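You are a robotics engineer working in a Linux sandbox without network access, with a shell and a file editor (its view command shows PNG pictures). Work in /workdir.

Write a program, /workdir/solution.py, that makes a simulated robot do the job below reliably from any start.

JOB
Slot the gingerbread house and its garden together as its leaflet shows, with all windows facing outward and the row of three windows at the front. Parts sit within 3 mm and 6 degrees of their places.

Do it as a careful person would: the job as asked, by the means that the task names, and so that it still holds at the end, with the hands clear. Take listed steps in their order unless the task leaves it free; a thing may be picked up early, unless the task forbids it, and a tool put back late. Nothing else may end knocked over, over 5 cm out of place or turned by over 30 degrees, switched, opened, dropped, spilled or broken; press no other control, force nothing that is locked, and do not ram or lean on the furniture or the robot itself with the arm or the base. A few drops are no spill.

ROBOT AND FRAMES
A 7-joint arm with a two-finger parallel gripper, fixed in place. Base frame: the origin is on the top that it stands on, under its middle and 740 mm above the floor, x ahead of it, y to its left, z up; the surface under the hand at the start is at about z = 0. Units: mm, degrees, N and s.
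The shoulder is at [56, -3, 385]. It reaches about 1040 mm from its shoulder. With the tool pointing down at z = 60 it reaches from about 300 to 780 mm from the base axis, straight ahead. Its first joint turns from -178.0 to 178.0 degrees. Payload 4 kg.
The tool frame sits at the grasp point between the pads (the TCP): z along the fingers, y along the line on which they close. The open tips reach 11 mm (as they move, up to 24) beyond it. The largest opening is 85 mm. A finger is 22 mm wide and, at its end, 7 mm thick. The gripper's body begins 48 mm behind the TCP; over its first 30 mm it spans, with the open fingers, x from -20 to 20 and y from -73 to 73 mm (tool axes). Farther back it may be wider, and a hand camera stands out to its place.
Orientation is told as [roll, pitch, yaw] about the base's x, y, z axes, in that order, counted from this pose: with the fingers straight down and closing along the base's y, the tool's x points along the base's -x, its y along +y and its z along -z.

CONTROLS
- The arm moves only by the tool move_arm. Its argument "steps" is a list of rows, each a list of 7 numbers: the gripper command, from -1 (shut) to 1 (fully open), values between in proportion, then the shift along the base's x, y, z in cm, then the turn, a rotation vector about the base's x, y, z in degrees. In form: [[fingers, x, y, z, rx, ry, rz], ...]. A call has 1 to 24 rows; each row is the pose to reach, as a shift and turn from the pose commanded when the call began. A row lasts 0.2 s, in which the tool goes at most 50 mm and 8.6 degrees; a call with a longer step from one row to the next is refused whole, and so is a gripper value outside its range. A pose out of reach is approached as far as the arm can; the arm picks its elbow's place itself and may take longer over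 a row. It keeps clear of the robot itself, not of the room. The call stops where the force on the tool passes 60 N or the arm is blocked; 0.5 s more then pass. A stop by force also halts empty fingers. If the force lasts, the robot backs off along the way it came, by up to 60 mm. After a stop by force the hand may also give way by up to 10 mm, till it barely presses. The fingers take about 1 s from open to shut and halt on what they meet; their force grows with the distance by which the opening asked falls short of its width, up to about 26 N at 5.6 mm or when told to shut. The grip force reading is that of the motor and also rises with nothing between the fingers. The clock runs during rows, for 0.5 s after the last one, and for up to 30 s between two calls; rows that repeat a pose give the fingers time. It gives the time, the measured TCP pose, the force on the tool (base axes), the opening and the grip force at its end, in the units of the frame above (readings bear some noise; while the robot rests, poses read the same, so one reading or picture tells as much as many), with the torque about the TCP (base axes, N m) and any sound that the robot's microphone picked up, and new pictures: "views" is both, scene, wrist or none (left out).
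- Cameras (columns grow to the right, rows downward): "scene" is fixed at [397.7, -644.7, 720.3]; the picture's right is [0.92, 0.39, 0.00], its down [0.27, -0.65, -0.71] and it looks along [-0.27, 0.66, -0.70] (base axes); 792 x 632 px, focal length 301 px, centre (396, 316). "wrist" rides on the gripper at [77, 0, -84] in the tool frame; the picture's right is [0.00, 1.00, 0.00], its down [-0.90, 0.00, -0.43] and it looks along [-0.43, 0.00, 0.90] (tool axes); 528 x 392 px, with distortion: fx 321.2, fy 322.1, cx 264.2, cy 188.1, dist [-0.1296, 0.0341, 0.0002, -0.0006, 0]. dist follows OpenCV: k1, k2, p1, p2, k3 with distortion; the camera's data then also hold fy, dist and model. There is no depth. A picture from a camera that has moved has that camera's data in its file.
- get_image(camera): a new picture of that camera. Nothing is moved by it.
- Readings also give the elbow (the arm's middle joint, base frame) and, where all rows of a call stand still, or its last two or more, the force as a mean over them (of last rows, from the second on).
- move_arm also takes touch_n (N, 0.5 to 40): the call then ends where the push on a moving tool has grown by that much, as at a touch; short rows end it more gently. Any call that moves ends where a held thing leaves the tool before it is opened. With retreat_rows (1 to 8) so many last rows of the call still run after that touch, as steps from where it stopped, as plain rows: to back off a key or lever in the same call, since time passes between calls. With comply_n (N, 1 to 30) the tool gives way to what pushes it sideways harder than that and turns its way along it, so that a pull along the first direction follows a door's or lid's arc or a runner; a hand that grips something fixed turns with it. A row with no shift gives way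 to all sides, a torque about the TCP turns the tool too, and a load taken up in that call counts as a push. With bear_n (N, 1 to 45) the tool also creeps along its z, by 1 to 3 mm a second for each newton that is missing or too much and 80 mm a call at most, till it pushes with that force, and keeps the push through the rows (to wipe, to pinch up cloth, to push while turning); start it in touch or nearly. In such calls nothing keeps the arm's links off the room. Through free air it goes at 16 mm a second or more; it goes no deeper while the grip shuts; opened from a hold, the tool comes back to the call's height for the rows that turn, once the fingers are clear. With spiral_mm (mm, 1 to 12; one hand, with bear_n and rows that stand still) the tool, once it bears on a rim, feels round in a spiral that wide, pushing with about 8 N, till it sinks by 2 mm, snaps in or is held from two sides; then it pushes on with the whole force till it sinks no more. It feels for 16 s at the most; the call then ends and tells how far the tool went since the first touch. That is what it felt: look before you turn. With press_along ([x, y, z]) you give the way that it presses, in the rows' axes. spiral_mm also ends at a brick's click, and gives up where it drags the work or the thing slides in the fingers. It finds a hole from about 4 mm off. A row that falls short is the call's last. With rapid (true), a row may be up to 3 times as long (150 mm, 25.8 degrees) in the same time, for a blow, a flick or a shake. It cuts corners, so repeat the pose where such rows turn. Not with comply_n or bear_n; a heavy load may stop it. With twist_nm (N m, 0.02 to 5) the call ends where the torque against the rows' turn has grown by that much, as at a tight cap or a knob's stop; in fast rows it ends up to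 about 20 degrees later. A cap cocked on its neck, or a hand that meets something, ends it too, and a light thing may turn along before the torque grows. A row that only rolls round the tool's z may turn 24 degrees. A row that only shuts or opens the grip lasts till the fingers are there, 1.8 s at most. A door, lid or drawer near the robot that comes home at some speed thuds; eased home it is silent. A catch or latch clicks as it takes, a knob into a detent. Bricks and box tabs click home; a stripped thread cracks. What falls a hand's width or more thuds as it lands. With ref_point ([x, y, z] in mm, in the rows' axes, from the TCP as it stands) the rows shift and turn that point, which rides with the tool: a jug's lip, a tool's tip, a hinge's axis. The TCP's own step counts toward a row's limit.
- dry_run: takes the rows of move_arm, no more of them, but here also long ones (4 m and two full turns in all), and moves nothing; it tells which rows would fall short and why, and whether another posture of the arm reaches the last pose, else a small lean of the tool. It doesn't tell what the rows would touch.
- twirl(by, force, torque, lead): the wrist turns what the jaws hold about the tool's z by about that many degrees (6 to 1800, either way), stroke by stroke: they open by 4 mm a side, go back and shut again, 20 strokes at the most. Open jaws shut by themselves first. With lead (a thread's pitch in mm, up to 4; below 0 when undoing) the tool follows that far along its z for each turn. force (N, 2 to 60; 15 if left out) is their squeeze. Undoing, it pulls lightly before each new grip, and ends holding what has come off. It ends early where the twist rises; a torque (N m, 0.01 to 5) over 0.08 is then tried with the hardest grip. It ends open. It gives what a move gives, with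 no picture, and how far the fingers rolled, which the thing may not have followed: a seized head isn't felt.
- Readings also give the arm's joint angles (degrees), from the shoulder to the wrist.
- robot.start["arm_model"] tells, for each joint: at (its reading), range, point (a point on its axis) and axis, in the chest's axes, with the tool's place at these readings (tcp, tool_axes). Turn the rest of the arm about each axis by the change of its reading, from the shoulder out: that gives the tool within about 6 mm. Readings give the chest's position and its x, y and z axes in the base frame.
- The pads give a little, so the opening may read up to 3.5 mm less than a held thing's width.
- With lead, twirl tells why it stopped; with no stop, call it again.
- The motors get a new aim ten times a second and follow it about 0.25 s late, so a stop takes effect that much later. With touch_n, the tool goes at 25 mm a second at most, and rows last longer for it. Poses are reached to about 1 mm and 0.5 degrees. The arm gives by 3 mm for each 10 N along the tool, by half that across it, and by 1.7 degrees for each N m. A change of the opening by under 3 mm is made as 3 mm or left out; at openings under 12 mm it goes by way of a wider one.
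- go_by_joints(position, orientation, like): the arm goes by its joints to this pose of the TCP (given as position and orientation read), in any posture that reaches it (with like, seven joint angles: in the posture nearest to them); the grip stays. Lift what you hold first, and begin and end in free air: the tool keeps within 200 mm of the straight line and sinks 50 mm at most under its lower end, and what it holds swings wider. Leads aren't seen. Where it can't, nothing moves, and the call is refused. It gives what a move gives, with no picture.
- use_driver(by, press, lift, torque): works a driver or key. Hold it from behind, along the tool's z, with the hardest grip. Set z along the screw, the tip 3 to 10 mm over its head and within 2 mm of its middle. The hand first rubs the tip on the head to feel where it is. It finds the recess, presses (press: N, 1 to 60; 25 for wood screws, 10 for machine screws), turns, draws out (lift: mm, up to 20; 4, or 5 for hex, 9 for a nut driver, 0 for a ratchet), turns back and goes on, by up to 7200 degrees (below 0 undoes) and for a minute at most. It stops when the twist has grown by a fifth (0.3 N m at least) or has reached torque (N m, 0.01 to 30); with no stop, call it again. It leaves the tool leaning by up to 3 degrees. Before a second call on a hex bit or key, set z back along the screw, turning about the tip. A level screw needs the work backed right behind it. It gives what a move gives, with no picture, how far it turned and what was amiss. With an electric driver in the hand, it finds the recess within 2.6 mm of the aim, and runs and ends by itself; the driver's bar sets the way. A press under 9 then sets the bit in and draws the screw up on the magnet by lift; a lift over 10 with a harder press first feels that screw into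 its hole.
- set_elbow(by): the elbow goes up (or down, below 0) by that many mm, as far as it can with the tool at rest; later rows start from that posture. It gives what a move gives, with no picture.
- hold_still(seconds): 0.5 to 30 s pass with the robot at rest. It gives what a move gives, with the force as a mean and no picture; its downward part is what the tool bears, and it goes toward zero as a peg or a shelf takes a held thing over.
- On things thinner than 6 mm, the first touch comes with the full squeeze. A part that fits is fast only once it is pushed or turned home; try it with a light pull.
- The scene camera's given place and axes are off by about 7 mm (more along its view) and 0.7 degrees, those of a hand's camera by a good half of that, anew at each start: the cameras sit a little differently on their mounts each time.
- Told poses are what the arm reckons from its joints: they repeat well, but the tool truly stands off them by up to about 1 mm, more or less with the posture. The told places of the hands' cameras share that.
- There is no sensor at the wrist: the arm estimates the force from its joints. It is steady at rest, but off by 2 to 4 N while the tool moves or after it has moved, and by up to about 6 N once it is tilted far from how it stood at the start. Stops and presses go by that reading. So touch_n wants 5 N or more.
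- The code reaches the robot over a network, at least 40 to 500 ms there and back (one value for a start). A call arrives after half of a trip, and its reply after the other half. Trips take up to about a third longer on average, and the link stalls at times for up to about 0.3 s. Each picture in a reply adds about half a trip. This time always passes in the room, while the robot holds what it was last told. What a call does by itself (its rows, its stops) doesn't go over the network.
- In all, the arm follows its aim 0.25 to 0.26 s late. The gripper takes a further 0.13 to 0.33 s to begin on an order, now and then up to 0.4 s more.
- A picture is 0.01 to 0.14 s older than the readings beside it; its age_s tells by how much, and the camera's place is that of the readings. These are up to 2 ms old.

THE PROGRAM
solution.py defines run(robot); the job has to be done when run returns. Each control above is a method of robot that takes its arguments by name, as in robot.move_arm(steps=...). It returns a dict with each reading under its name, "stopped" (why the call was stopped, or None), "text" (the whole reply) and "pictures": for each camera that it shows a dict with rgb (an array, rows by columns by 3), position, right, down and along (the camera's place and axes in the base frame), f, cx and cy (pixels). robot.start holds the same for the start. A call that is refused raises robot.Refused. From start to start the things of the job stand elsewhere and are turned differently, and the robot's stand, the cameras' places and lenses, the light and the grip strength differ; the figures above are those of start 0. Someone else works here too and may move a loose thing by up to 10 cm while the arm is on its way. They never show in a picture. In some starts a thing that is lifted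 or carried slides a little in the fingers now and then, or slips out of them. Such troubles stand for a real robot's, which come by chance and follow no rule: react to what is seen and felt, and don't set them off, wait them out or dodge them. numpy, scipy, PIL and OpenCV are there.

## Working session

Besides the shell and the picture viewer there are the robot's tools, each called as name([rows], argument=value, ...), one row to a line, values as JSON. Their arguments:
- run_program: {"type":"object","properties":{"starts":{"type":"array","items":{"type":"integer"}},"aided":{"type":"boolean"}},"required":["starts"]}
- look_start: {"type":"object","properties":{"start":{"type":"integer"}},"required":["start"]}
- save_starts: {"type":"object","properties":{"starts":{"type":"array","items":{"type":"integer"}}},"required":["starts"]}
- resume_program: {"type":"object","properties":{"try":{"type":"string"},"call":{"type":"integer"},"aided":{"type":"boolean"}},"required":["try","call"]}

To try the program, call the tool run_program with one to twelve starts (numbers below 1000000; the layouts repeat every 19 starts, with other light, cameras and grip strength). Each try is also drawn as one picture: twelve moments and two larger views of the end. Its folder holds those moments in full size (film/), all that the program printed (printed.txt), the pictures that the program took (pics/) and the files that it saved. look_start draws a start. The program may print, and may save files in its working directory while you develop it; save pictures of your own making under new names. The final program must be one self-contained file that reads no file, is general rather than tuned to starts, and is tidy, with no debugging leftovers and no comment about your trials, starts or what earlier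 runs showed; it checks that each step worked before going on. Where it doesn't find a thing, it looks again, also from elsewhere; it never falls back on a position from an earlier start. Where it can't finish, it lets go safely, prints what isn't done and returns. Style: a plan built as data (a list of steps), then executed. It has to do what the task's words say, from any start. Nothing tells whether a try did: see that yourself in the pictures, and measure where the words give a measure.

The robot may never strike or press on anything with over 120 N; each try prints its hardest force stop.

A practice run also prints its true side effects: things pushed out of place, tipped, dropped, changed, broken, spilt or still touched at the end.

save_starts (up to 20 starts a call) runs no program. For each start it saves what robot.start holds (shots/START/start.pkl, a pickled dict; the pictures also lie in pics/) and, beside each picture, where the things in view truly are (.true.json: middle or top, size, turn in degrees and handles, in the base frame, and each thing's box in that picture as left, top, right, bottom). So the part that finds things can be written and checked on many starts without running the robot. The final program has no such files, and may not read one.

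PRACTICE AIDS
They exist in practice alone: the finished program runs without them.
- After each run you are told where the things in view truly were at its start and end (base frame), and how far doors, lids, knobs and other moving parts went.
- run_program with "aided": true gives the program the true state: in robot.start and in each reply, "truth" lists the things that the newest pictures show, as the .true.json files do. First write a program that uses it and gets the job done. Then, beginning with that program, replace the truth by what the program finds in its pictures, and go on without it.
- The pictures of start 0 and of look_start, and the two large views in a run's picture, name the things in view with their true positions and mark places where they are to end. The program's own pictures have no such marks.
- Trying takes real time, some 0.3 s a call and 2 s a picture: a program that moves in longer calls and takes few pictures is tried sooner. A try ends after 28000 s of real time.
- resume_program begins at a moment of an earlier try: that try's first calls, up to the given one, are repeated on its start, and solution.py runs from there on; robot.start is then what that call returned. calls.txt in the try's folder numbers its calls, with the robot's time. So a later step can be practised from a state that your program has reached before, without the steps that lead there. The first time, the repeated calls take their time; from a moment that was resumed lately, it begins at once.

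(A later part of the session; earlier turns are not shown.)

resume_program(try="033_start83", call=295, aided=true)

```text
start 83: the program ran to its end; ended at 699 s after 34 calls; force stops 0; side effects: none; picture: runs/045_start83/film.png
truly, at the start (base frame, mm): gingerbread base middle [124.0, 378.0, 12.0], turned 137.0 degrees; gingerbread gable middle [336.0, 43.0, 95.0], turned 135.0 degrees; gingerbread gable middle [226.0, 154.0, 95.0], turned 135.0 degrees; gingerbread front wall middle [405.0, 109.0, 60.0], turned 135.0 degrees; gingerbread back wall middle [292.0, 222.0, 60.0], turned 135.0 degrees; gingerbread roof middle [-52.0, 570.0, 14.0], turned 135.0 degrees; chimney stack middle [326.0, 421.0, 15.0], turned -63.0 degrees; wafer chimney pot middle [-9.0, 666.0, 15.0], turned -108.0 degrees; biscuit railing middle [536.0, 211.0, 24.0], turned 135.0 degrees; gingerbread roof middle [-130.0, 494.0, 14.0], turned 136.0 degrees; chimney stack middle [-148.0, 704.0, 15.0], turned 122.0 degrees; wafer chimney pot middle [-219.0, 582.0, 15.0], turned -121.0 degrees; biscuit railing middle [466.0, 282.0, 24.0], turned 135.0 degrees; iced biscuit door middle [395.0, 353.0, 39.0], turned 135.0 degrees; gingerbread bay window middle [-6.0, 744.0, 28.0], turned 112.0 degrees; tree trunk biscuit middle [451.0, 190.0, 43.0], turned 135.0 degrees
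truly, at the end (base frame, mm): gingerbread base middle [124.0, 378.0, 12.0], turned 137.0 degrees; gingerbread gable middle [336.0, 43.0, 95.0], turned 134.0 degrees; gingerbread gable middle [57.0, 385.0, 102.0], turned -132.0 degrees; gingerbread front wall middle [130.0, 384.0, 79.0], turned 138.0 degrees; gingerbread back wall middle [66.0, 313.0, 79.0], turned -42.0 degrees; gingerbread roof middle [-51.0, 571.0, 14.0], turned 136.0 degrees; chimney stack middle [326.0, 421.0, 15.0], turned -63.0 degrees; wafer chimney pot middle [-9.0, 666.0, 15.0], turned -108.0 degrees; biscuit railing middle [536.0, 211.0, 24.0], turned 135.0 degrees; gingerbread roof middle [-53.0, 424.0, 29.0], turned -84.0 degrees; chimney stack middle [-148.0, 704.0, 15.0], turned 122.0 degrees; wafer chimney pot middle [-219.0, 582.0, 15.0], turned -121.0 degrees; biscuit railing middle [466.0, 282.0, 24.0], turned 135.0 degrees; iced biscuit door middle [117.0, 410.0, 46.0], turned 138.0 degrees; gingerbread bay window middle [156.0, 382.0, 40.0], turned 137.0 degrees; tree trunk biscuit middle [451.0, 190.0, 43.0], turned 135.0 degrees
2.9 2.3 2.4 2.5 w31.6/1.5 | 2.4 2.5 2.4 2.4 w31.6/1.2 | 3.3 2.8 2.4 2.4 w31.6/1.7 | 2.5 2.4 2.4 2.4 w31.6/1.7 | 3.6[84.2, 14.2, -8.5, 126.7, 0.9, 40.6, -45.6] 2.4 3.1 2.5 w85.3/0.1 | 3.3 2.8 2.4 2.5 w85.3/0.0 | 3.5[84.6, 14.3, -7.9, 126.6, 0.8, 40.6, -45.4] 2.4 2.4 2.4 w85.3/0.0 | 3.3 3.1 2.4 2.4 w85.3/0.1 |
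```

```bash
cd /workdir && cat build.sh && wc -l src/* && cat src/a_frames* src/b_shapes*
```

```text
#!/bin/bash
# build.sh [dev [extra]]
cd /workdir
cat src/a_frames.py src/b_shapes.py src/c_vision.py src/c_search.py src/d_parts.py src/e_arm.py src/f_room.py src/g_scout.py src/h_builder.py > tmp/all.py
cp tmp/all.py solution.py
if [ -n "$1" ]; then cat tmp/dev_tail.py >> solution.py; fi
if [ -n "$2" ]; then echo "$2" >> solution.py; fi
python -m pyflakes tmp/all.py 2>/dev/null; python -c "compile(open('solution.py').read(),'s','exec')"
  103 src/a_frames.py
  296 src/b_shapes.py
  111 src/c_search.py
  224 src/c_vision.py
  138 src/d_parts.py
  133 src/e_arm.py
  138 src/f_room.py
  275 src/g_scout.py
  367 src/h_builder.py
 1785 total
"""Slot the gingerbread house and its garden together as the leaflet shows.

Every part has a 3-D model. The models are fitted to the hand camera's pictures to find the parts,
to see how a part sits in the fingers, and to line it up with its slot. PLAN lists the steps.
Lengths are in mm and angles in degrees; a pose is a 4 x 4 matrix.
"""
from contextlib import suppress
from dataclasses import dataclass, field
from functools import cache, cached_property
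from itertools import permutations, product

import cv2
import numpy as np
from scipy.ndimage import gaussian_filter1d
from scipy.optimize import least_squares
from scipy.spatial.transform import Rotation

# ---------------------------------------------------------------- poses

X, Y, Z = np.eye(3)


def shift(*offset):
    pose = np.eye(4)
    pose[:3, 3] = np.ravel(offset)
    return pose


def turn(vector):
    pose = np.eye(4)
    pose[:3, :3] = Rotation.from_rotvec(np.array(vector, float), degrees=True).as_matrix()
    return pose


def frame(origin, x, z):
    pose = shift(origin)
    pose[:3, :3] = np.column_stack([x, np.cross(z, x), z])
    return pose


def motion(six):
    return shift(six[:3]) @ turn(six[3:])


def six_of(pose):
    return np.r_[pose[:3, 3], Rotation.from_matrix(pose[:3, :3]).as_rotvec(degrees=True)]


def inv(pose):
    return np.linalg.inv(pose)


def apply(pose, points):
    return np.asarray(points, float) @ pose[:3, :3].T + pose[:3, 3]


def unit(vectors):
    return vectors / np.maximum(np.linalg.norm(vectors, axis=-1, keepdims=True), 1e-9)


def norm(vectors):
    return np.linalg.norm(vectors, axis=-1)


def heading(vector):
    return np.degrees(np.arctan2(vector[1], vector[0]))


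def angle(a, b):
    return np.degrees(np.arccos(np.clip(unit(a) @ unit(b), -1, 1)))


def blend(a, b, share):
    """The pose that lies this share of the way from a to b."""
    return a @ motion(six_of(inv(a) @ b) * share)


def covariance(spread):
    """The spread of a pose is given as six deviations (shift, then turn) or as a covariance."""
    return np.diag(np.square(spread)) if np.ndim(spread) == 1 else spread


def about(pivot, spread):
    """The covariance, in a thing's own axes, of a spread that is told in the axes of a pivot."""
    slopes = np.array([six_of(pivot @ motion(d / 100) @ inv(pivot)) * 100 for d in np.eye(6)])
    return slopes.T @ covariance(spread) @ slopes


TOOL_DOWN = turn(180 * Y)


def tool_pose(reply):
    pose = shift(reply['position'])
    pose[:3, :3] = Rotation.from_euler('xyz', reply['orientation'], degrees=True).as_matrix()
    return pose @ TOOL_DOWN


def told_mount(reply):
    """The hand camera's pose on the tool, as the robot tells it."""
    picture = reply['pictures']['wrist']
    return motion(six_of(inv(tool_pose(reply)) @ frame(picture['position'], picture['right'], picture['along'])))


# ---------------------------------------------------------------- shapes

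# Colours as ranges of hue (degrees), saturation and value.
COLOURS = dict(
    ginger=((18, 30), (.54, .95), (.12, 1)),
    crust=((-10, 32), (.15, .95), (0, 1)),
    chocolate=((12, 27), (.25, .66), (.06, .62)),
    icing=((-180, 180), (0, .17), (.45, 1)),
    piping=((-180, 180), (0, .45), (.3, 1)),
    pane=((33, 60), (.25, .9), (.45, 1)),
    amber=((25, 52), (.12, 1), (.3, 1)),
    red=((-10, 11), (.5, 1), (.15, 1)),
    fir=((94, 125), (.4, 1), (.1, 1)),
    lime=((66, 86), (.4, 1), (.2, 1)),
    wafer=((30, 44), (.38, .75), (.15, 1)),
    cream=((30, 62), (.1, .72), (.12, 1)),
    black=((-180, 180), (0, .4), (0, .33)),
    hollow=((-180, 180), (0, 1), (0, .45)),
    shade=((-180, 180), (0, .5), (.1, .7)),
    dull=((-180, 180), (0, .3), (.1, .7)),
    wood=((34, 54), (.17, .38), (.25, 1)),
    table=((195, 225), (.25, 1), (.1, 1)),
)
COLOUR_INDEX = {name: i for i, name in enumerate(COLOURS)}
PIPING, UNKNOWN = COLOUR_INDEX['piping'], len(COLOURS)     # piping is too thin for its edges to be found
UPRIGHT = turn(90 * X)


def oblong(x0, x1, y0, y1, radius=0):
    """An anticlockwise outline, with rounded corners if asked."""
    corners = [(x1, y1), (x0, y1), (x0, y0), (x1, y0)]
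    if not radius:
        return np.array(corners, float)
    inward = [(-1, -1), (1, -1), (1, 1), (-1, 1)]
    arcs = np.radians(np.linspace(0, 90, 5) + 90 * np.arange(4)[:, None])
    rims = np.stack([np.cos(arcs), np.sin(arcs)], -1)
    return (np.array(corners)[:, None] + radius * (np.array(inward)[:, None] + rims)).reshape(-1, 2)


def centred(width, depth, radius=0, x=0, y=0):
    return oblong(x - width / 2, x + width / 2, y - depth / 2, y + depth / 2, radius)


def circle(diameter, x=0, y=0):
    around = np.linspace(0, 2 * np.pi, 32, endpoint=False)
    return np.c_[np.cos(around), np.sin(around)] * diameter / 2 + [x, y]


def mirrored(half):
    """A whole outline from its right half, given from the bottom up."""
    return np.array(half + [(-x, y) for x, y in half[::-1] if x], float)


def at_height(outline, z):
    return np.c_[outline, np.full(len(outline), z)]


def band(low, high, colour):
    return [([np.array([low[i - 1], low[i], high[i], high[i - 1]])], colour) for i in range(len(low))]


def slab(outline, z0, z1, colour, holes=(), lining=None):
    """The faces of an outline drawn out along z. A face is its loops and its colour."""
    loops = [outline] + [hole[::-1] for hole in holes]
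    faces = [([at_height(loop, z1) for loop in loops], colour), ([at_height(loop, z0)[::-1] for loop in loops], colour)]
    for loop in loops:
        faces += band(at_height(loop, z0), at_height(loop, z1), colour if loop is outline else lining or colour)
    return faces


def loft(*levels):
    """The faces over a row of (outline, z, colour up to the next level)."""
    rings = [at_height(outline, z) for outline, z, _ in levels]
    faces = [([rings[0][::-1]], levels[0][2]), ([rings[-1]], levels[-1][2])]
    for low, high, level in zip(rings, rings[1:], levels):
        faces += band(low, high, level[2])
    return faces


def lathe(*levels):
    return loft(*[(circle(diameter), z, colour) for diameter, z, colour in levels])


def patch(outline, z, colour):
    return [([at_height(outline, z)], colour)]


def pitted(outline, z0, z1, colour, holes, floor):
    """A slab with holes that are dark inside."""
    floors = [face for hole in holes for face in patch(hole, floor, 'hollow')]
    return slab(outline, z0, z1, colour, holes, 'hollow') + floors


def moved(pose, faces):
    return [([apply(pose, loop) for loop in loops], colour) for loops, colour in faces]


def plate(half, colour, trim=()):
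    """An upright plate, 8 thick, with its trim towards -y."""
    return moved(UPRIGHT, slab(mirrored(half), -4, 4, colour) + list(trim))


def window(x0, x1, z0, z1, face=4):
    return slab(oblong(x0, x1, z0, z1), face, face + .75, 'piping') + patch(oblong(x0, x1, z0, z1), face + .8, 'pane')


def bead(x0, x1, z0, z1):
    """A line of icing on both faces of a plate."""
    return slab(oblong(x0, x1, z0, z1), -4.6, 4.6, 'piping')


class Shape:
    """Flat coloured faces, with points strewn along their edges and over their surface."""

    def __init__(self, faces):
        self.colour = np.array([COLOUR_INDEX[colour] for _, colour in faces])
        outer = [loops[0] for loops, _ in faces]
        twice_area = np.array([np.cross(loop, np.roll(loop, -1, 0)).sum(0) for loop in outer])
        self.normal, self.area = unit(twice_area), norm(twice_area) / 2
        self.origin = np.array([loop.mean(0) for loop in outer])
        first = unit(np.array([loop[1] - loop[0] for loop in outer]))
        self.axes = np.stack([first, np.cross(self.normal, first)], 1)
        self.sides = np.zeros((len(faces), max(sum(map(len, loops)) for loops, _ in faces), 2, 2), 'f4')
        edges = {}
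        for f, (loops, _) in enumerate(faces):
            ends = np.concatenate([np.stack([loop, np.roll(loop, -1, 0)], 1) for loop in loops])
            self.sides[f, :len(ends)] = (ends - self.origin[f]) @ self.axes[f].T
            for a, b in np.round(ends, 3):
                edges.setdefault((tuple(b), tuple(a)), [None, None])[1] = f
                edges.setdefault((tuple(a), tuple(b)), [None, None])[0] = f
        self.extent = np.abs(self.sides).max((1, 2))
        corners = np.concatenate(outer)
        self.low, self.high = corners.min(0), corners.max(0)
        self.middle, self.radius = (self.low + self.high) / 2, norm(self.high - self.low) / 2
        self.round = np.ptp(norm(corners[np.argsort(-norm(corners[:, :2]))[:32], :2])) < .01 and len(faces) > 90
        self._strew_edges([(a, b, f, f if g is None else g) for (a, b), (f, g) in edges.items()
                           if f is not None and (g is None or a < b) and self.colour[f] != PIPING])
        self._strew_surface()

    def _strew_edges(self, edges):
        a, b = np.array([e[0] for e in edges]), np.array([e[1] for e in edges])
        counts = np.ceil(norm(b - a) / max(1, self.radius / 100)).astype(int)
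        self.edge = np.repeat(np.arange(len(edges)), counts)
        share = np.concatenate([(np.arange(n) + .5) / n for n in counts])
        self.step = ((b - a) / counts[:, None])[self.edge]
        self.point = a[self.edge] + share[:, None] * (b - a)[self.edge]
        self.beside = np.array([e[2:] for e in edges])[self.edge]
        self.rank = np.arange(len(share)) * .618034 % 1

    def _strew_surface(self):
        random = np.random.default_rng(0)
        chance = self.extent.prod(1)
        face = random.choice(len(chance), 3000, p=chance / chance.sum())
        flat = random.uniform(-1, 1, (len(face), 2)) * self.extent[face]
        inside = self._encloses(face, flat)
        face, flat = face[inside], flat[inside]
        points = self.origin[face] + np.einsum('nk,nkj->nj', flat, self.axes[face])
        bare = self.trace(points + 500 * self.normal[face], -self.normal[face])[1] == face
        self.spot, self.spot_face = points[bare], face[bare]
        self.cloud = np.r_[self.point[self.rank < .3], self.spot[:int(self.area.sum() / 60)]]

    def _encloses(self, face, flat):
        (x0, y0), (x1, y1) = (self.sides[face] - flat[:, None, None].astype('f4')).transpose(2, 3, 0, 1)
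        return (((y0 > 0) != (y1 > 0)) & ((x0 * y1 > x1 * y0) == (y1 > y0))).sum(1) % 2 == 1

    def trace(self, eye, rays):
        """How far each ray goes (in its own lengths) and which face it meets, or inf and -1."""
        eye = np.atleast_2d(eye)
        slope = rays @ self.normal.T
        reach = ((self.origin * self.normal).sum(1) - eye @ self.normal.T) / np.minimum(slope, -1e-9)
        u, v = [eye @ axis.T - (self.origin * axis).sum(1) + reach * (rays @ axis.T)
                for axis in self.axes.swapaxes(0, 1)]
        within = (abs(u) <= self.extent[:, 0]) & (abs(v) <= self.extent[:, 1])
        ray, face = np.nonzero((slope < 0) & (reach > 0) & within)
        inside = self._encloses(face, np.c_[u[ray, face], v[ray, face]])
        order = np.argsort(-reach[ray, face][inside])
        ray, face = ray[inside][order], face[inside][order]
        distance, met = np.full(len(rays), np.inf), np.full(len(rays), -1)
        distance[ray], met[ray] = reach[ray, face], face
        return distance, met


BASE_TOP = 24
SLOPE = 38
RACK_FLOOR, RACK_TOP = 5, 16
GROOVES = (130, 35, -55, -130)
STRIP_HOLES = (-50, 0, 50)


def base_shape():
    holes = [centred(9, 51, x=-54, y=39), centred(9, 51, x=54, y=39), centred(39, 21, x=-21, y=-25.5),
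             centred(23, 9, x=26, y=-19.5), centred(21, 9, x=-82, y=-59), centred(31, 9, x=-20, y=-97),
             centred(31, 9, x=48, y=-97), circle(10, 100, -51), circle(23, 94, -93)]
    faces = pitted(centred(231.8, 229.8, 12), 12, BASE_TOP, 'ginger', holes, 12)
    faces += slab(centred(254, 254), 0, 11.5, 'dull')
    for k in range(4):
        faces += slab(centred(24.2, 11.2, x=26, y=-35.5 - 14 * k), BASE_TOP, BASE_TOP + .5, 'icing')
    return Shape(faces)


def rack_shape():
    faces = slab(centred(319, 309), 0, RACK_FLOOR, 'wood')
    for y, side in product(GROOVES, (-9.7, 9.7)):
        faces += slab(centred(319, 9.5, y=y + side), RACK_FLOOR, RACK_TOP, 'wood')
    return Shape(faces)


def gable_shape():
    half = [(23, 0), (25, 2), (25, 11.5), (66, 11.5), (66, 55.3), (62, 61.3), (56, 61.3), (53, 57.3), (53, 36),
            (44, 36), (44, 129.5), (36.4, 135.4), (42, 142.6), (42.1, 146.1), (34.3, 152.1), (31, 151.1),
            (25.4, 143.8), (6, 158.8), (6, 177.5), (4.5, 179)]
    return Shape(plate(half, 'ginger', [face for z in range(25, 122, 16) for face in bead(-36, 36, z - .8, z + .8)]))


def wall_shape(trim):
    half = [(47.3, 0), (49.3, 2), (49.3, 24.6), (58.9, 24.6), (58.9, 2), (60.9, 0), (73.9, 0), (73.9, 108.7)]
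    return Shape(plate(half, 'ginger', trim))


def roof_shape():
    outline = oblong(-80, 80, -42, 29, 4)
    outline = np.r_[outline[:5], [(39, 29), (39, 38.3), (-39, 38.3), (-39, 29)], outline[5:]]
    faces = slab(outline, 0, 8, 'chocolate', [centred(10, 16, x=x) for x in (-54, 54)])
    faces += slab(oblong(-36, 36, 35.5, 39.4), 8, 9.6, 'icing')
    faces += moved(frame((0, 0, 0), Y, X), slab(np.array([(-21.4, 8), (17.5, 8), (-8.4, 26.8)]), -16, 16, 'ginger'))
    return Shape(faces + moved(shift(0, -21.4, 8) @ turn(55.3 * X), window(-11.6, 11.6, 3.3, 19.6, 0)))


def stack_shape():
    return Shape(slab(centred(24, 28, 2), 0, 18, 'crust')
                 + slab(centred(27.2, 31.2, 2.3), 18, 29, 'icing', [circle(12.8)], 'shade'))


def bay_shape():
    body = centred(38, 20, 1.5)
    faces = loft((centred(35, 17, .5), 0, 'crust'), (body, 1.5, 'crust'), (body, 53.5, 'icing'), (body, 55.8, 'icing'))
    return Shape(faces + moved(UPRIGHT, window(-16.5, 16.5, 21.1, 47.3, 10)))


def door_shape():
    return Shape(plate([(10, 0), (11, 1), (11, 11.5), (14, 11.5), (14, 57.4), (10, 64.7), (3.8, 67.7)], 'red',
                       [face for z0, z1 in ((17.6, 34.4), (40.5, 57.3)) for face in
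                        slab(oblong(-8.4, 8.4, z0, z1), 4, 4.6, 'piping', [oblong(-7.5, 7.5, z0 + .9, z1 - .9)])]))


def railing_shape():
    half = [(14, 0), (15, 1), (15, 11.5), (24.9, 11.5), (24.9, 33.5), (20, 39.2), (15, 34.3), (10, 39.2), (5, 34.3),
            (0, 39.2)]
    trim = [face for x in range(-20, 21, 10) for face in bead(x - .8, x + .8, 13.4, 35.8)]
    return Shape(plate(half, 'chocolate', trim))


def strip_shape():
    return Shape(pitted(centred(140, 40), 0, 17, 'wood', [circle(12, x) for x in STRIP_HOLES], RACK_FLOOR))


def leaflet_shape():
    return Shape(moved(shift(6 * Z) @ turn(60 * X), slab(oblong(-210, 210, 0, 297), -2, 0, 'icing')))


SHAPES = dict(
    base=base_shape(), rack=rack_shape(), strip=strip_shape(), leaflet=leaflet_shape(), gable=gable_shape(),
    roof=roof_shape(), stack=stack_shape(), bay=bay_shape(), door=door_shape(), railing=railing_shape(),
    front_wall=wall_shape([face for x in (-32, 0, 32) for face in window(x - 11.8, x + 11.8, 69, 98.2)]
                          + slab(oblong(-46, 46, 62.8, 64.4), 4, 5.2, 'piping')),
    back_wall=wall_shape(window(-14.8, 14.8, 68.3, 96.7) + window(-31.8, 31.8, 4.6, 55.2)),
    trunk=Shape(plate([(9, 0), (10.3, 1.3), (10.3, 24.5), (24.8, 34), (26.9, 52.1), (18.8, 69.8), (6.6, 75.7),
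                       (4.7, 72.8), (4.7, 42.8)], 'fir')),
    crown=Shape(plate([(4.7, 20.4), (4.7, 2), (6.7, 0), (17.8, 0), (25.6, 10.6), (26.8, 28.3), (18.8, 48.2),
                       (6, 58)], 'lime')),
    pot=Shape(lathe((9, 0, 'wafer'), (12, 1.5, 'wafer'), (12, 28.7, 'cream'), (9, 30.2, 'cream'))
              + patch(circle(6.6), 30.3, 'chocolate')),
    pillar_box=Shape(lathe((19.4, 0, 'red'), (21.5, 1, 'red'), (21.5, 33.5, 'hollow'), (21.5, 37, 'red'),
                           (21.5, 45.3, 'red'), (24.9, 45.6, 'red'), (20, 48.6, 'red'), (13, 50.8, 'red'),
                           (2, 52, 'red'))),
    lamp=Shape(lathe((7, 0, 'black'), (8.8, 1, 'black'), (8.8, 78.7, 'amber'), (16.9, 78.9, 'amber'),
                     (21.9, 93.2, 'black'), (1, 100, 'black'))),
)


def fingertip(width):
    """How far the tips reach beyond the TCP at this opening."""
    return np.sqrt(57 ** 2 - (width / 2 - 5.2) ** 2) - 32.7


def hand_boxes(width):
    """The hand as boxes in the tool frame: x0, x1, y0, y1, z0, z1. The fingers come first, from their tips up."""
    tip, y = fingertip(width), width / 2
    finger = [(-11, 11, y, y + 7.5, tip - 37.5, tip), (-8, 8, y + 7, y + 15, tip - 37.5, tip - 5),
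              (-16, 16, y, y + 33, tip - 53, tip - 36), (-20, 20, min(y, 18), y + 45 - .3 * y, tip - 72, tip - 52),
              (-20, 20, 0, 64 + .28 * y, -100, -48)]
    boxes = [box for x0, x1, y0, y1, z0, z1 in finger for box in ((x0, x1, y0, y1, z0, z1), (x0, x1, -y1, -y0, z0, z1))]
    return np.array(boxes + [(-60, -28, -22, 22, -127, -78), (38, 104, -19, 19, -124, -76),
                             (30, 93, -52, 52, -183, -123), (-50, 50, -50, 50, -360, -96)], float)
```

```bash
cd /workdir && cat src/c_vision* src/c_search*
```

```text
# ---------------------------------------------------------------- vision

def colour_maps(rgb):
    """For each colour, how well each pixel agrees with it (0 to 1)."""
    smooth = cv2.GaussianBlur(rgb.astype('f4') / 255, (0, 0), .6)
    hue, saturation, value = cv2.cvtColor(smooth, cv2.COLOR_RGB2HSV).transpose(2, 0, 1)
    maps = []
    for hues, saturations, values in COLOURS.values():
        off = abs((hue - np.mean(hues) + 180) % 360 - 180) - (hues[1] - hues[0]) / 2
        error = (np.maximum(off, 0) / (3 + .6 / (saturation * value + .02))) ** 2
        error += ((saturation - np.clip(saturation, *saturations)) / .07) ** 2
        error += ((value - np.clip(value, *values)) / .07) ** 2
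        maps.append(np.exp(-error / 2))
    return np.round(255 * np.array(maps)).astype('u1')


class View:
    """A picture from the hand's camera, with the tool's pose and the fingers as they were."""

    def __init__(self, reply, mount):
        picture = reply['pictures']['wrist']
        self.rgb = np.ascontiguousarray(picture['rgb'][..., :3], 'u1')
        self.size = np.array(self.rgb.shape[1::-1])
        self.lens = np.array([[picture['f'], 0, picture['cx']], [0, picture['fy'], picture['cy']], [0, 0, 1]], float)
        self.distortion = np.array(picture['dist'], float)
        self.tool = tool_pose(reply)
        self.camera = self.tool @ mount
        self.maps = colour_maps(self.rgb)
        self.free = self._free_of_fingers(reply['width'])

    def _free_of_fingers(self, width):
        free = np.zeros(self.rgb.shape[:2], 'u1')
        free[4:-4, 4:-4] = 1
        for box in hand_boxes(width)[:8]:
            corners = apply(self.tool, list(product(*box.reshape(3, 2))))
            pairs = np.linspace(corners[:, None], corners[None], 4).reshape(-1, 3)
            cv2.fillConvexPoly(free, cv2.convexHull(np.round(self.project(pairs)).astype('i4')), 0)
        return free > 0

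    def project(self, points):
        local = (points - self.camera[:3, 3]) @ self.camera[:3, :3]
        flat = local[..., :2] / np.maximum(local[..., 2:], 1e-3)
        square = np.minimum((flat ** 2).sum(-1, keepdims=True), 2)
        k1, k2, p1, p2, k3 = self.distortion
        flat = flat * (1 + square * (k1 + square * (k2 + square * k3)) + 2 * np.clip(flat, -2, 2) @ [[p2], [p1]])
        return (flat + square * [p2, p1]) * np.diag(self.lens)[:2] + self.lens[:2, 2]

    def rays(self, pixels):
        flat = cv2.undistortPoints(np.array(pixels, float).reshape(-1, 1, 2), self.lens, self.distortion)[:, 0]
        return unit(np.c_[flat, np.ones(len(flat))]) @ self.camera[:3, :3].T

    def cell(self, pixels):
        columns_rows = np.clip(np.round(pixels), 0, self.size - 1).astype(int)
        return columns_rows[..., 1], columns_rows[..., 0]

    def shows(self, pixels):
        return self.free[self.cell(pixels)]

    def agreement(self, colour, pixels):
        return self.maps[(colour, *self.cell(pixels))] / np.float32(255)

    def trace(self, rays, scene):
        """What the rays would meet among the (shape, pose) pairs: distance, which pair, colour and normal."""
        eye, count = self.camera[:3, 3], len(rays)
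        distance, which, colour, normal = np.full(count, np.inf), np.full(count, -1), np.full(count, UNKNOWN), 0 * rays
        for i, (shape, pose) in enumerate(scene):
            near = np.flatnonzero(norm(np.cross(rays, apply(pose, shape.middle) - eye)) < shape.radius)
            if len(near):
                reach, face = shape.trace(apply(inv(pose), eye), rays[near] @ pose[:3, :3])
                first = reach < distance[near]
                near, face = near[first], face[first]
                distance[near], which[near], colour[near] = reach[first], i, shape.colour[face]
                normal[near] = shape.normal[face] @ pose[:3, :3].T
        return distance, which, colour, normal


@dataclass
class Fit:
    pose: np.ndarray
    edges: float = 0            # share of the edges due in the pictures that are there
    colours: float = 0          # share of the surface that has its colour
    count: int = 0              # edge points due in the pictures
    spread: np.ndarray = None   # covariance of the pose, in the thing's own axes

    @property
    def quality(self):
        return self.edges ** 1.5 * self.colours ** .5 * min(1, self.count / 16)


def due_edges(view, shape, pose, others):
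    """Edge points that the picture should show.

    Gives their index, pixel and direction across; for both sides the colour and slope; and which way is outward.
    """
    eye = view.camera[:3, 3]
    facing = ((apply(inv(pose), eye) - shape.origin) * shape.normal).sum(1)[shape.beside] > 0
    normals, colours = shape.normal[shape.beside] @ pose[:3, :3].T, shape.colour[shape.beside]
    joined = shape.beside[:, 0] != shape.beside[:, 1]
    marked = (normals.prod(1).sum(1) < .82) | (colours[:, 0] != colours[:, 1]) | ~joined
    points = apply(pose, shape.point)
    pixels = view.project(points)
    along = view.project(apply(pose, shape.point + shape.step)) - pixels
    distinct = facing.any(1) & (marked | ~facing.all(1))
    index = np.flatnonzero(distinct & (shape.rank < norm(along) / 3) & view.shows(pixels))
    index = index[np.argsort(shape.rank[index] / norm(along[index]))[:700]]
    if not len(index):
        return None
    pixels, across = pixels[index], unit(along[index]) @ [[0, -1], [1, 0]]
    sides = pixels + 1.3 * np.array([across, -across])
    rays = np.r_[unit(points[index] - eye), view.rays(sides)]
    distance, which, colour, normal = [values.reshape(3, len(index), *values.shape[1:])
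                                       for values in view.trace(rays, [(shape, pose)] + others)]
    colour, normal = np.where(colour[1:] == PIPING, UNKNOWN, colour[1:]), normal[1:]
    own = (colour == colours[index].T) & ((normal * normals[index].swapaxes(0, 1)).sum(2) > .9)
    crease = facing[index].all(1) & joined[index]
    plain = np.where(crease, own.all(0), ((colour == colours[index].T) & facing[index].T).any(0))
    contrast = (colour[0] != colour[1]) | (normal.prod(0).sum(1) < .82)
    keep = plain & contrast & (distance[0] > norm(points[index] - eye) - .4) & view.shows(sides).all(0)
    if not keep.any():
        return None
    outward = (which[2] == 0) * 1. - (which[1] == 0)
    return index[keep], pixels[keep], across[keep], colour[:, keep], normal[:, keep, 2], outward[keep]


def find_edges(view, pixels, across, colour, upward, span):
    """The best few steps in the picture across each edge point: their offsets and how well they fit."""
    offsets = np.arange(-span - 2, span + 2.1, .5)
    line = pixels[:, None] + offsets[:, None] * across[:, None]
    lanes = [(line + k * (across @ [[0, 1], [-1, 0]])[:, None]).astype('f4') for k in (-.8, .8)]
    profile = np.mean([cv2.remap(view.rgb, lane, None, cv2.INTER_CUBIC, borderMode=cv2.BORDER_REPLICATE)
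                       for lane in lanes], 0)
    gradient = gaussian_filter1d(profile, 1.4, axis=1, order=1, mode='nearest') * 2
    strength = norm(gradient)
    before, here, after = strength[:, 3:-5], strength[:, 4:-4], strength[:, 5:-3]
    line, weight = line[:, 4:-4], here ** 2 / (here ** 2 + 8 ** 2) * (here > before) * (here >= after)
    for side, sign in ((0, 1), (1, -1)):
        known = (colour[side] != UNKNOWN)[:, None]
        expected = np.minimum(colour[side], colour[1 - side]) if not known.all() else colour[side]
        expected = np.where(known, colour[side][:, None], expected[:, None])
        agreement = np.max([view.agreement(expected, line + sign * k * across[:, None]) for k in (1.5, 3)], 0)
        weight *= np.where(known, .06 + .94 * agreement, 1 - .6 * agreement)
    brighter = gradient[:, 4:-4].sum(2) * np.where(colour[0] == colour[1], np.round(upward[0] - upward[1]), 0)[:, None]
    weight *= np.where(brighter < 0, .15, 1) * (.4 + .6 * here / (here.max(1, keepdims=True) + 1e-6)) * view.shows(line)
    peak = offsets[4:-4] + .25 * np.clip((before - after) / np.minimum(before - 2 * here + after, -1e-6), -1, 1)
    best = np.argsort(-weight, 1)[:, :3]
    return np.take_along_axis(peak, best, 1), np.take_along_axis(weight, best, 1)


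def colour_share(views, shape, pose, others):
    """How well the pictures show the shape's colours. A small patch of colour counts for more than its size."""
    points, colour = apply(pose, shape.spot[:600]), shape.colour[shape.spot_face[:600]]
    area, agreed = np.zeros((2, UNKNOWN))
    for view in views:
        sight, pixels = points - view.camera[:3, 3], view.project(points)
        distance, _, _, normal = view.trace(unit(sight), [(shape, pose)] + others)
        weight = view.shows(pixels) * (abs(distance - norm(sight)) < .1) * (normal * unit(sight)).sum(1) ** 2
        area += np.bincount(colour, weight, UNKNOWN)
        agreed += np.bincount(colour, weight * view.agreement(colour, pixels), UNKNOWN)
    boost = (area + .15 * area.sum() + 1) ** -.5
    return float(agreed @ boost / (area @ boost + 1e-6))


def trim_contrast(view, shape, pose):
    """How many times brighter the picture is where the shape's front has its raised trim than beside it."""
    spots = shape.spot[shape.normal[shape.spot_face, 1] < -.9]
    green = view.rgb[view.cell(view.project(apply(pose, spots)))][:, 1]
    trim = spots[:, 1] < np.percentile(spots[:, 1], 80) - .2
    return np.median(green[trim]) / (np.median(green[~trim]) + 1)


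def fit(views, shape, start, spread, others=(), spans=(8, 3), prior=None, riders=(), play=None):
    """Move a shape till its edges lie on those in the pictures.

    spread is how far it may be from the prior pose (or the start): six deviations or a covariance, in its own axes.
    Wide spans (pixels) heed the outline alone. A seventh unknown lets blur widen or narrow it a little.
    riders are (shape, pose) pairs that move with it as one body.
    With play, a covariance, each edge counts for the quality by how far it would move within that.
    """
    others, pose = list(others), start
    prior = start if prior is None else prior
    stiffness = np.eye(7) / .25 ** 2
    stiffness[:6, :6] = np.linalg.inv(covariance(spread))
    for span in spans:
        found, bodies = [], [(shape, pose)] + [(rider, pose @ inv(start) @ place) for rider, place in riders]
        for view, (body, place) in product(views, bodies):
            due = due_edges(view, body, place, others + [other for other in bodies if other[1] is not place])
            if due:
                index, pixels, across, colour, upward, outward = due
                points = apply(inv(pose) @ place, body.point[index])
                slopes = [((view.project(apply(pose @ motion(d), points)) - pixels) * across).sum(1) * 100
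                          for d in np.eye(6) / 100]
                scale = view.lens[0, 0] / norm(apply(pose, points) - view.camera[:3, 3])
                shared = np.bincount(body.edge[index])[body.edge[index]] / 2 + .5
                variance = .2 ** 2 + shared * (.1 ** 2 + (.08 * scale) ** 2)
                worth = (.3 + (colour[0] != colour[1])) / shared ** .5
                found.append((np.column_stack(slopes + [outward]), variance, worth,
                              *find_edges(view, pixels, across, colour, upward, span)))
        if not found:
            return Fit(start)
        slopes, variance, worth, offsets, weights = [np.concatenate(column) for column in zip(*found)]
        weights *= (slopes[:, 6:] != 0) | (span < 10)
        pull, step = stiffness @ np.r_[six_of(inv(pose) @ prior), 0], np.zeros(7)
        for width in np.geomspace(span / 2, .5, 14):
            miss = offsets - (slopes @ step)[:, None]
            belief = weights / (1 + (miss / width) ** 2 / 3) ** 3
            belief /= belief.sum(1, keepdims=True) + .06
            information = slopes.T @ (slopes * (belief.sum(1) / variance)[:, None]) + stiffness
            step = np.linalg.solve(information, slopes.T @ ((belief * offsets).sum(1) / variance) + pull)
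        pose = pose @ motion(step[:6])
    there = np.minimum(1, 3 * (weights * (abs(offsets - (slopes @ step)[:, None]) < 1.2)).max(1))
    if play is not None:
        worth *= norm(slopes[:, :6] @ np.linalg.cholesky(play))
    return Fit(pose, float(np.average(there, weights=worth)), colour_share(views, shape, pose, others),
               len(there), np.linalg.inv(information)[:6, :6])


def hunt(views, shape, pose, spread, others, play=None):
    """The best of many fits that begin here and there within the spread."""
    steps = np.random.default_rng(0).normal(size=(16, 6)) * np.linspace(0, 1.2, 16)[:, None]
    starts = [pose @ motion(np.linalg.cholesky(covariance(spread)) @ step) for step in steps]
    return max((fit(views, shape, start, spread, others, (10, 4, 2), pose, play=play) for start in starts),
               key=lambda found: found.quality)


# ---------------------------------------------------------------- finding things

def spin(points, yaws):
    """Points turned about the vertical, for many turns at once."""
    cos, sin = np.cos(np.radians(yaws)), np.sin(np.radians(yaws))
    x, y, z = np.moveaxis(points, -1, 0)
    return np.stack(np.broadcast_arrays(cos * x - sin * y, sin * x + cos * y, z), -1)


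def place_of(pose):
    return np.r_[pose[:2, 3], heading(pose[:3, 0])]


def has_fallen(pose):
    return angle(pose[:3, 2], Z) > 60


def way_up(pose):
    """The direction in which a part that rests so is lifted."""
    return Z if has_fallen(pose) else pose[:3, 2]


class Finder:
    """Looks for a shape that rests in a given way, by its colours. A place is x, y and yaw.

    For each way of looking at the shape it keeps some points on it and some just outside its outline.
    """

    SIGHTS = np.concatenate([spin(np.array([np.sin(lean), 0, np.cos(lean)]), np.linspace(0, 360, count, endpoint=False))
                             for lean, count in ((0, 1), (.35, 6), (.7, 12), (1.05, 12))])
    INSIDE, OUTSIDE = 40, 24

    def __init__(self, shape, rest, floor=0, on_table=True):
        self.shape, self.rest, self.on_table = shape, rest, on_table
        self.random = np.random.default_rng(0)
        rim = self.random.permutation(len(shape.point))[:700]
        margin = (5 if on_table else 2.5) + shape.radius / 80
        around = shape.point[rim] + margin * unit(shape.normal[shape.beside[rim]].sum(1))
        points = np.r_[shape.spot[:500], around]
        colours = shape.colour[np.r_[shape.spot_face[:500], shape.beside[rim, 0]]]
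        outside, above = np.arange(len(points)) >= len(points) - len(rim), apply(rest, points)[:, 2] > floor
        chosen = []
        for sight in self.SIGHTS @ rest[:3, :3]:
            distance = shape.trace(points + 500 * sight, np.tile(-sight, (len(points), 1)))[0]
            seen = np.flatnonzero(~outside & above & (abs(distance - 500) < .1))
            facing = shape.normal[shape.spot_face[seen]] @ sight
            chance = np.bincount(colours[seen])[colours[seen]] ** -.4 * facing ** 2
            chosen.append(np.r_[self.random.choice(seen, self.INSIDE, p=chance / chance.sum()),
                                np.resize(np.flatnonzero(outside & above & (distance == np.inf)), self.OUTSIDE)])
        self.points, self.colour = apply(rest, points)[np.array(chosen)].astype('f4'), colours[np.array(chosen)]
        self.middle = apply(rest, shape.middle)

    def likeness(self, views, places):
        """How well the pictures suit each place: the shape's own colours within its outline, others around it."""
        origins, inside = at_height(places[:, :2], 0), np.arange(self.INSIDE + self.OUTSIDE) < self.INSIDE
        groups = np.c_[inside, ~inside].astype('f4')
        agreed, counted = np.zeros((2, len(places), 2))
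        for view in views:
            near = np.flatnonzero((abs(view.project(origins + self.middle[2] * Z) / view.size - .5) < .55).all(1))
            eyes = spin(view.camera[:3, 3] - origins[near], -places[near, 2])
            sight = ((eyes - self.middle) @ self.SIGHTS.T).argmax(1)
            pixels = view.project(spin(self.points[sight], places[near, 2:]) + origins[near, None])
            shown, agreement = view.shows(pixels), abs(~inside - view.agreement(self.colour[sight], pixels))
            if self.on_table:
                table = view.agreement(COLOUR_INDEX['table'], pixels[:, ~inside])
                at_edge = np.clip(3 * table.mean(1, keepdims=True), .25, .8)    # the floor may show beside it
                agreement[:, ~inside] = np.maximum(table, at_edge * agreement[:, ~inside])
            agreed[near] += (agreement * shown) @ groups
            counted[near] += shown @ groups
        return (((agreed + 1.5) / (counted + 6)) ** (.6, .9 if self.on_table else .35)).prod(1)

    def guesses(self, view, allowed):
        """Likely places from one picture, found by putting points of the shape on pixels of their colour."""
        points, colours = self.points[:, :self.INSIDE].reshape(-1, 3), self.colour[:, :self.INSIDE].ravel()
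        places, eye = [np.zeros((0, 3))], view.camera[:3, 3]
        to_table = cv2.distanceTransform((view.maps[COLOUR_INDEX['table']] < 128).astype('u1'), cv2.DIST_L2, 3)
        usable = view.free & ((to_table < self.shape.radius * view.lens[0, 0] / eye[2]) | (not self.on_table))
        for colour in np.unique(colours):
            mask = (view.maps[colour] > 127) & usable
            if mask.any():
                _, blobs, stats, _ = cv2.connectedComponentsWithStats(mask.astype('u1'))
                chance = (stats[blobs[mask], cv2.CC_STAT_AREA] + 10.) ** -.6
                count = int(min(8 * chance.sum() + 1, 2500))
                rays = view.rays(self.random.choice(np.argwhere(mask)[:, ::-1], count, p=chance / chance.sum()))
                yaws = self.random.uniform(-180, 180, count)
                anchors = spin(self.random.choice(points[colours == colour], count), yaws)
                spots = eye + rays * (anchors[:, 2:] - eye[2]) / np.minimum(rays[:, 2:], -.05) - anchors
                places.append(np.c_[spots[:, :2], yaws])
        places = np.concatenate(places)
        return self.sift([view], places[allowed(places[:, :2])], 20)

    def sift(self, views, places, count):
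        """The best of these places, no two of them alike."""
        places, best = places[np.argsort(-self.likeness(views, places))], []
        yaw_matters = has_fallen(self.rest) or not self.shape.round
        while len(places) and len(best) < count:
            best.append(places[0])
            apart, turned = norm(places[:, :2] - places[0, :2]), abs((places[:, 2] - places[0, 2] + 180) % 360 - 180)
            places = places[(apart > 8 + self.shape.radius / 4) | ((turned > 40) & yaw_matters)]
        return np.reshape(best, (-1, 3))

    def best(self, views, places, keep, roam=1.):
        """The likeliest poses at or around these places."""
        size = roam * np.array([2 + self.shape.radius / 15] * 2 + [12])
        for count, scale in ((48, 1), (36, .7), (26, .5), (18, .3), (16, .2), (14, .1)):
            places = self.sift(views, places, count)
            around = [places + self.random.normal(size=places.shape) * size * scale for _ in range(14)]
            places = np.concatenate([places] + around)
        return [shift(x, y, 0) @ turn(yaw * Z) @ self.rest for x, y, yaw in self.sift(views, places, keep)]
```

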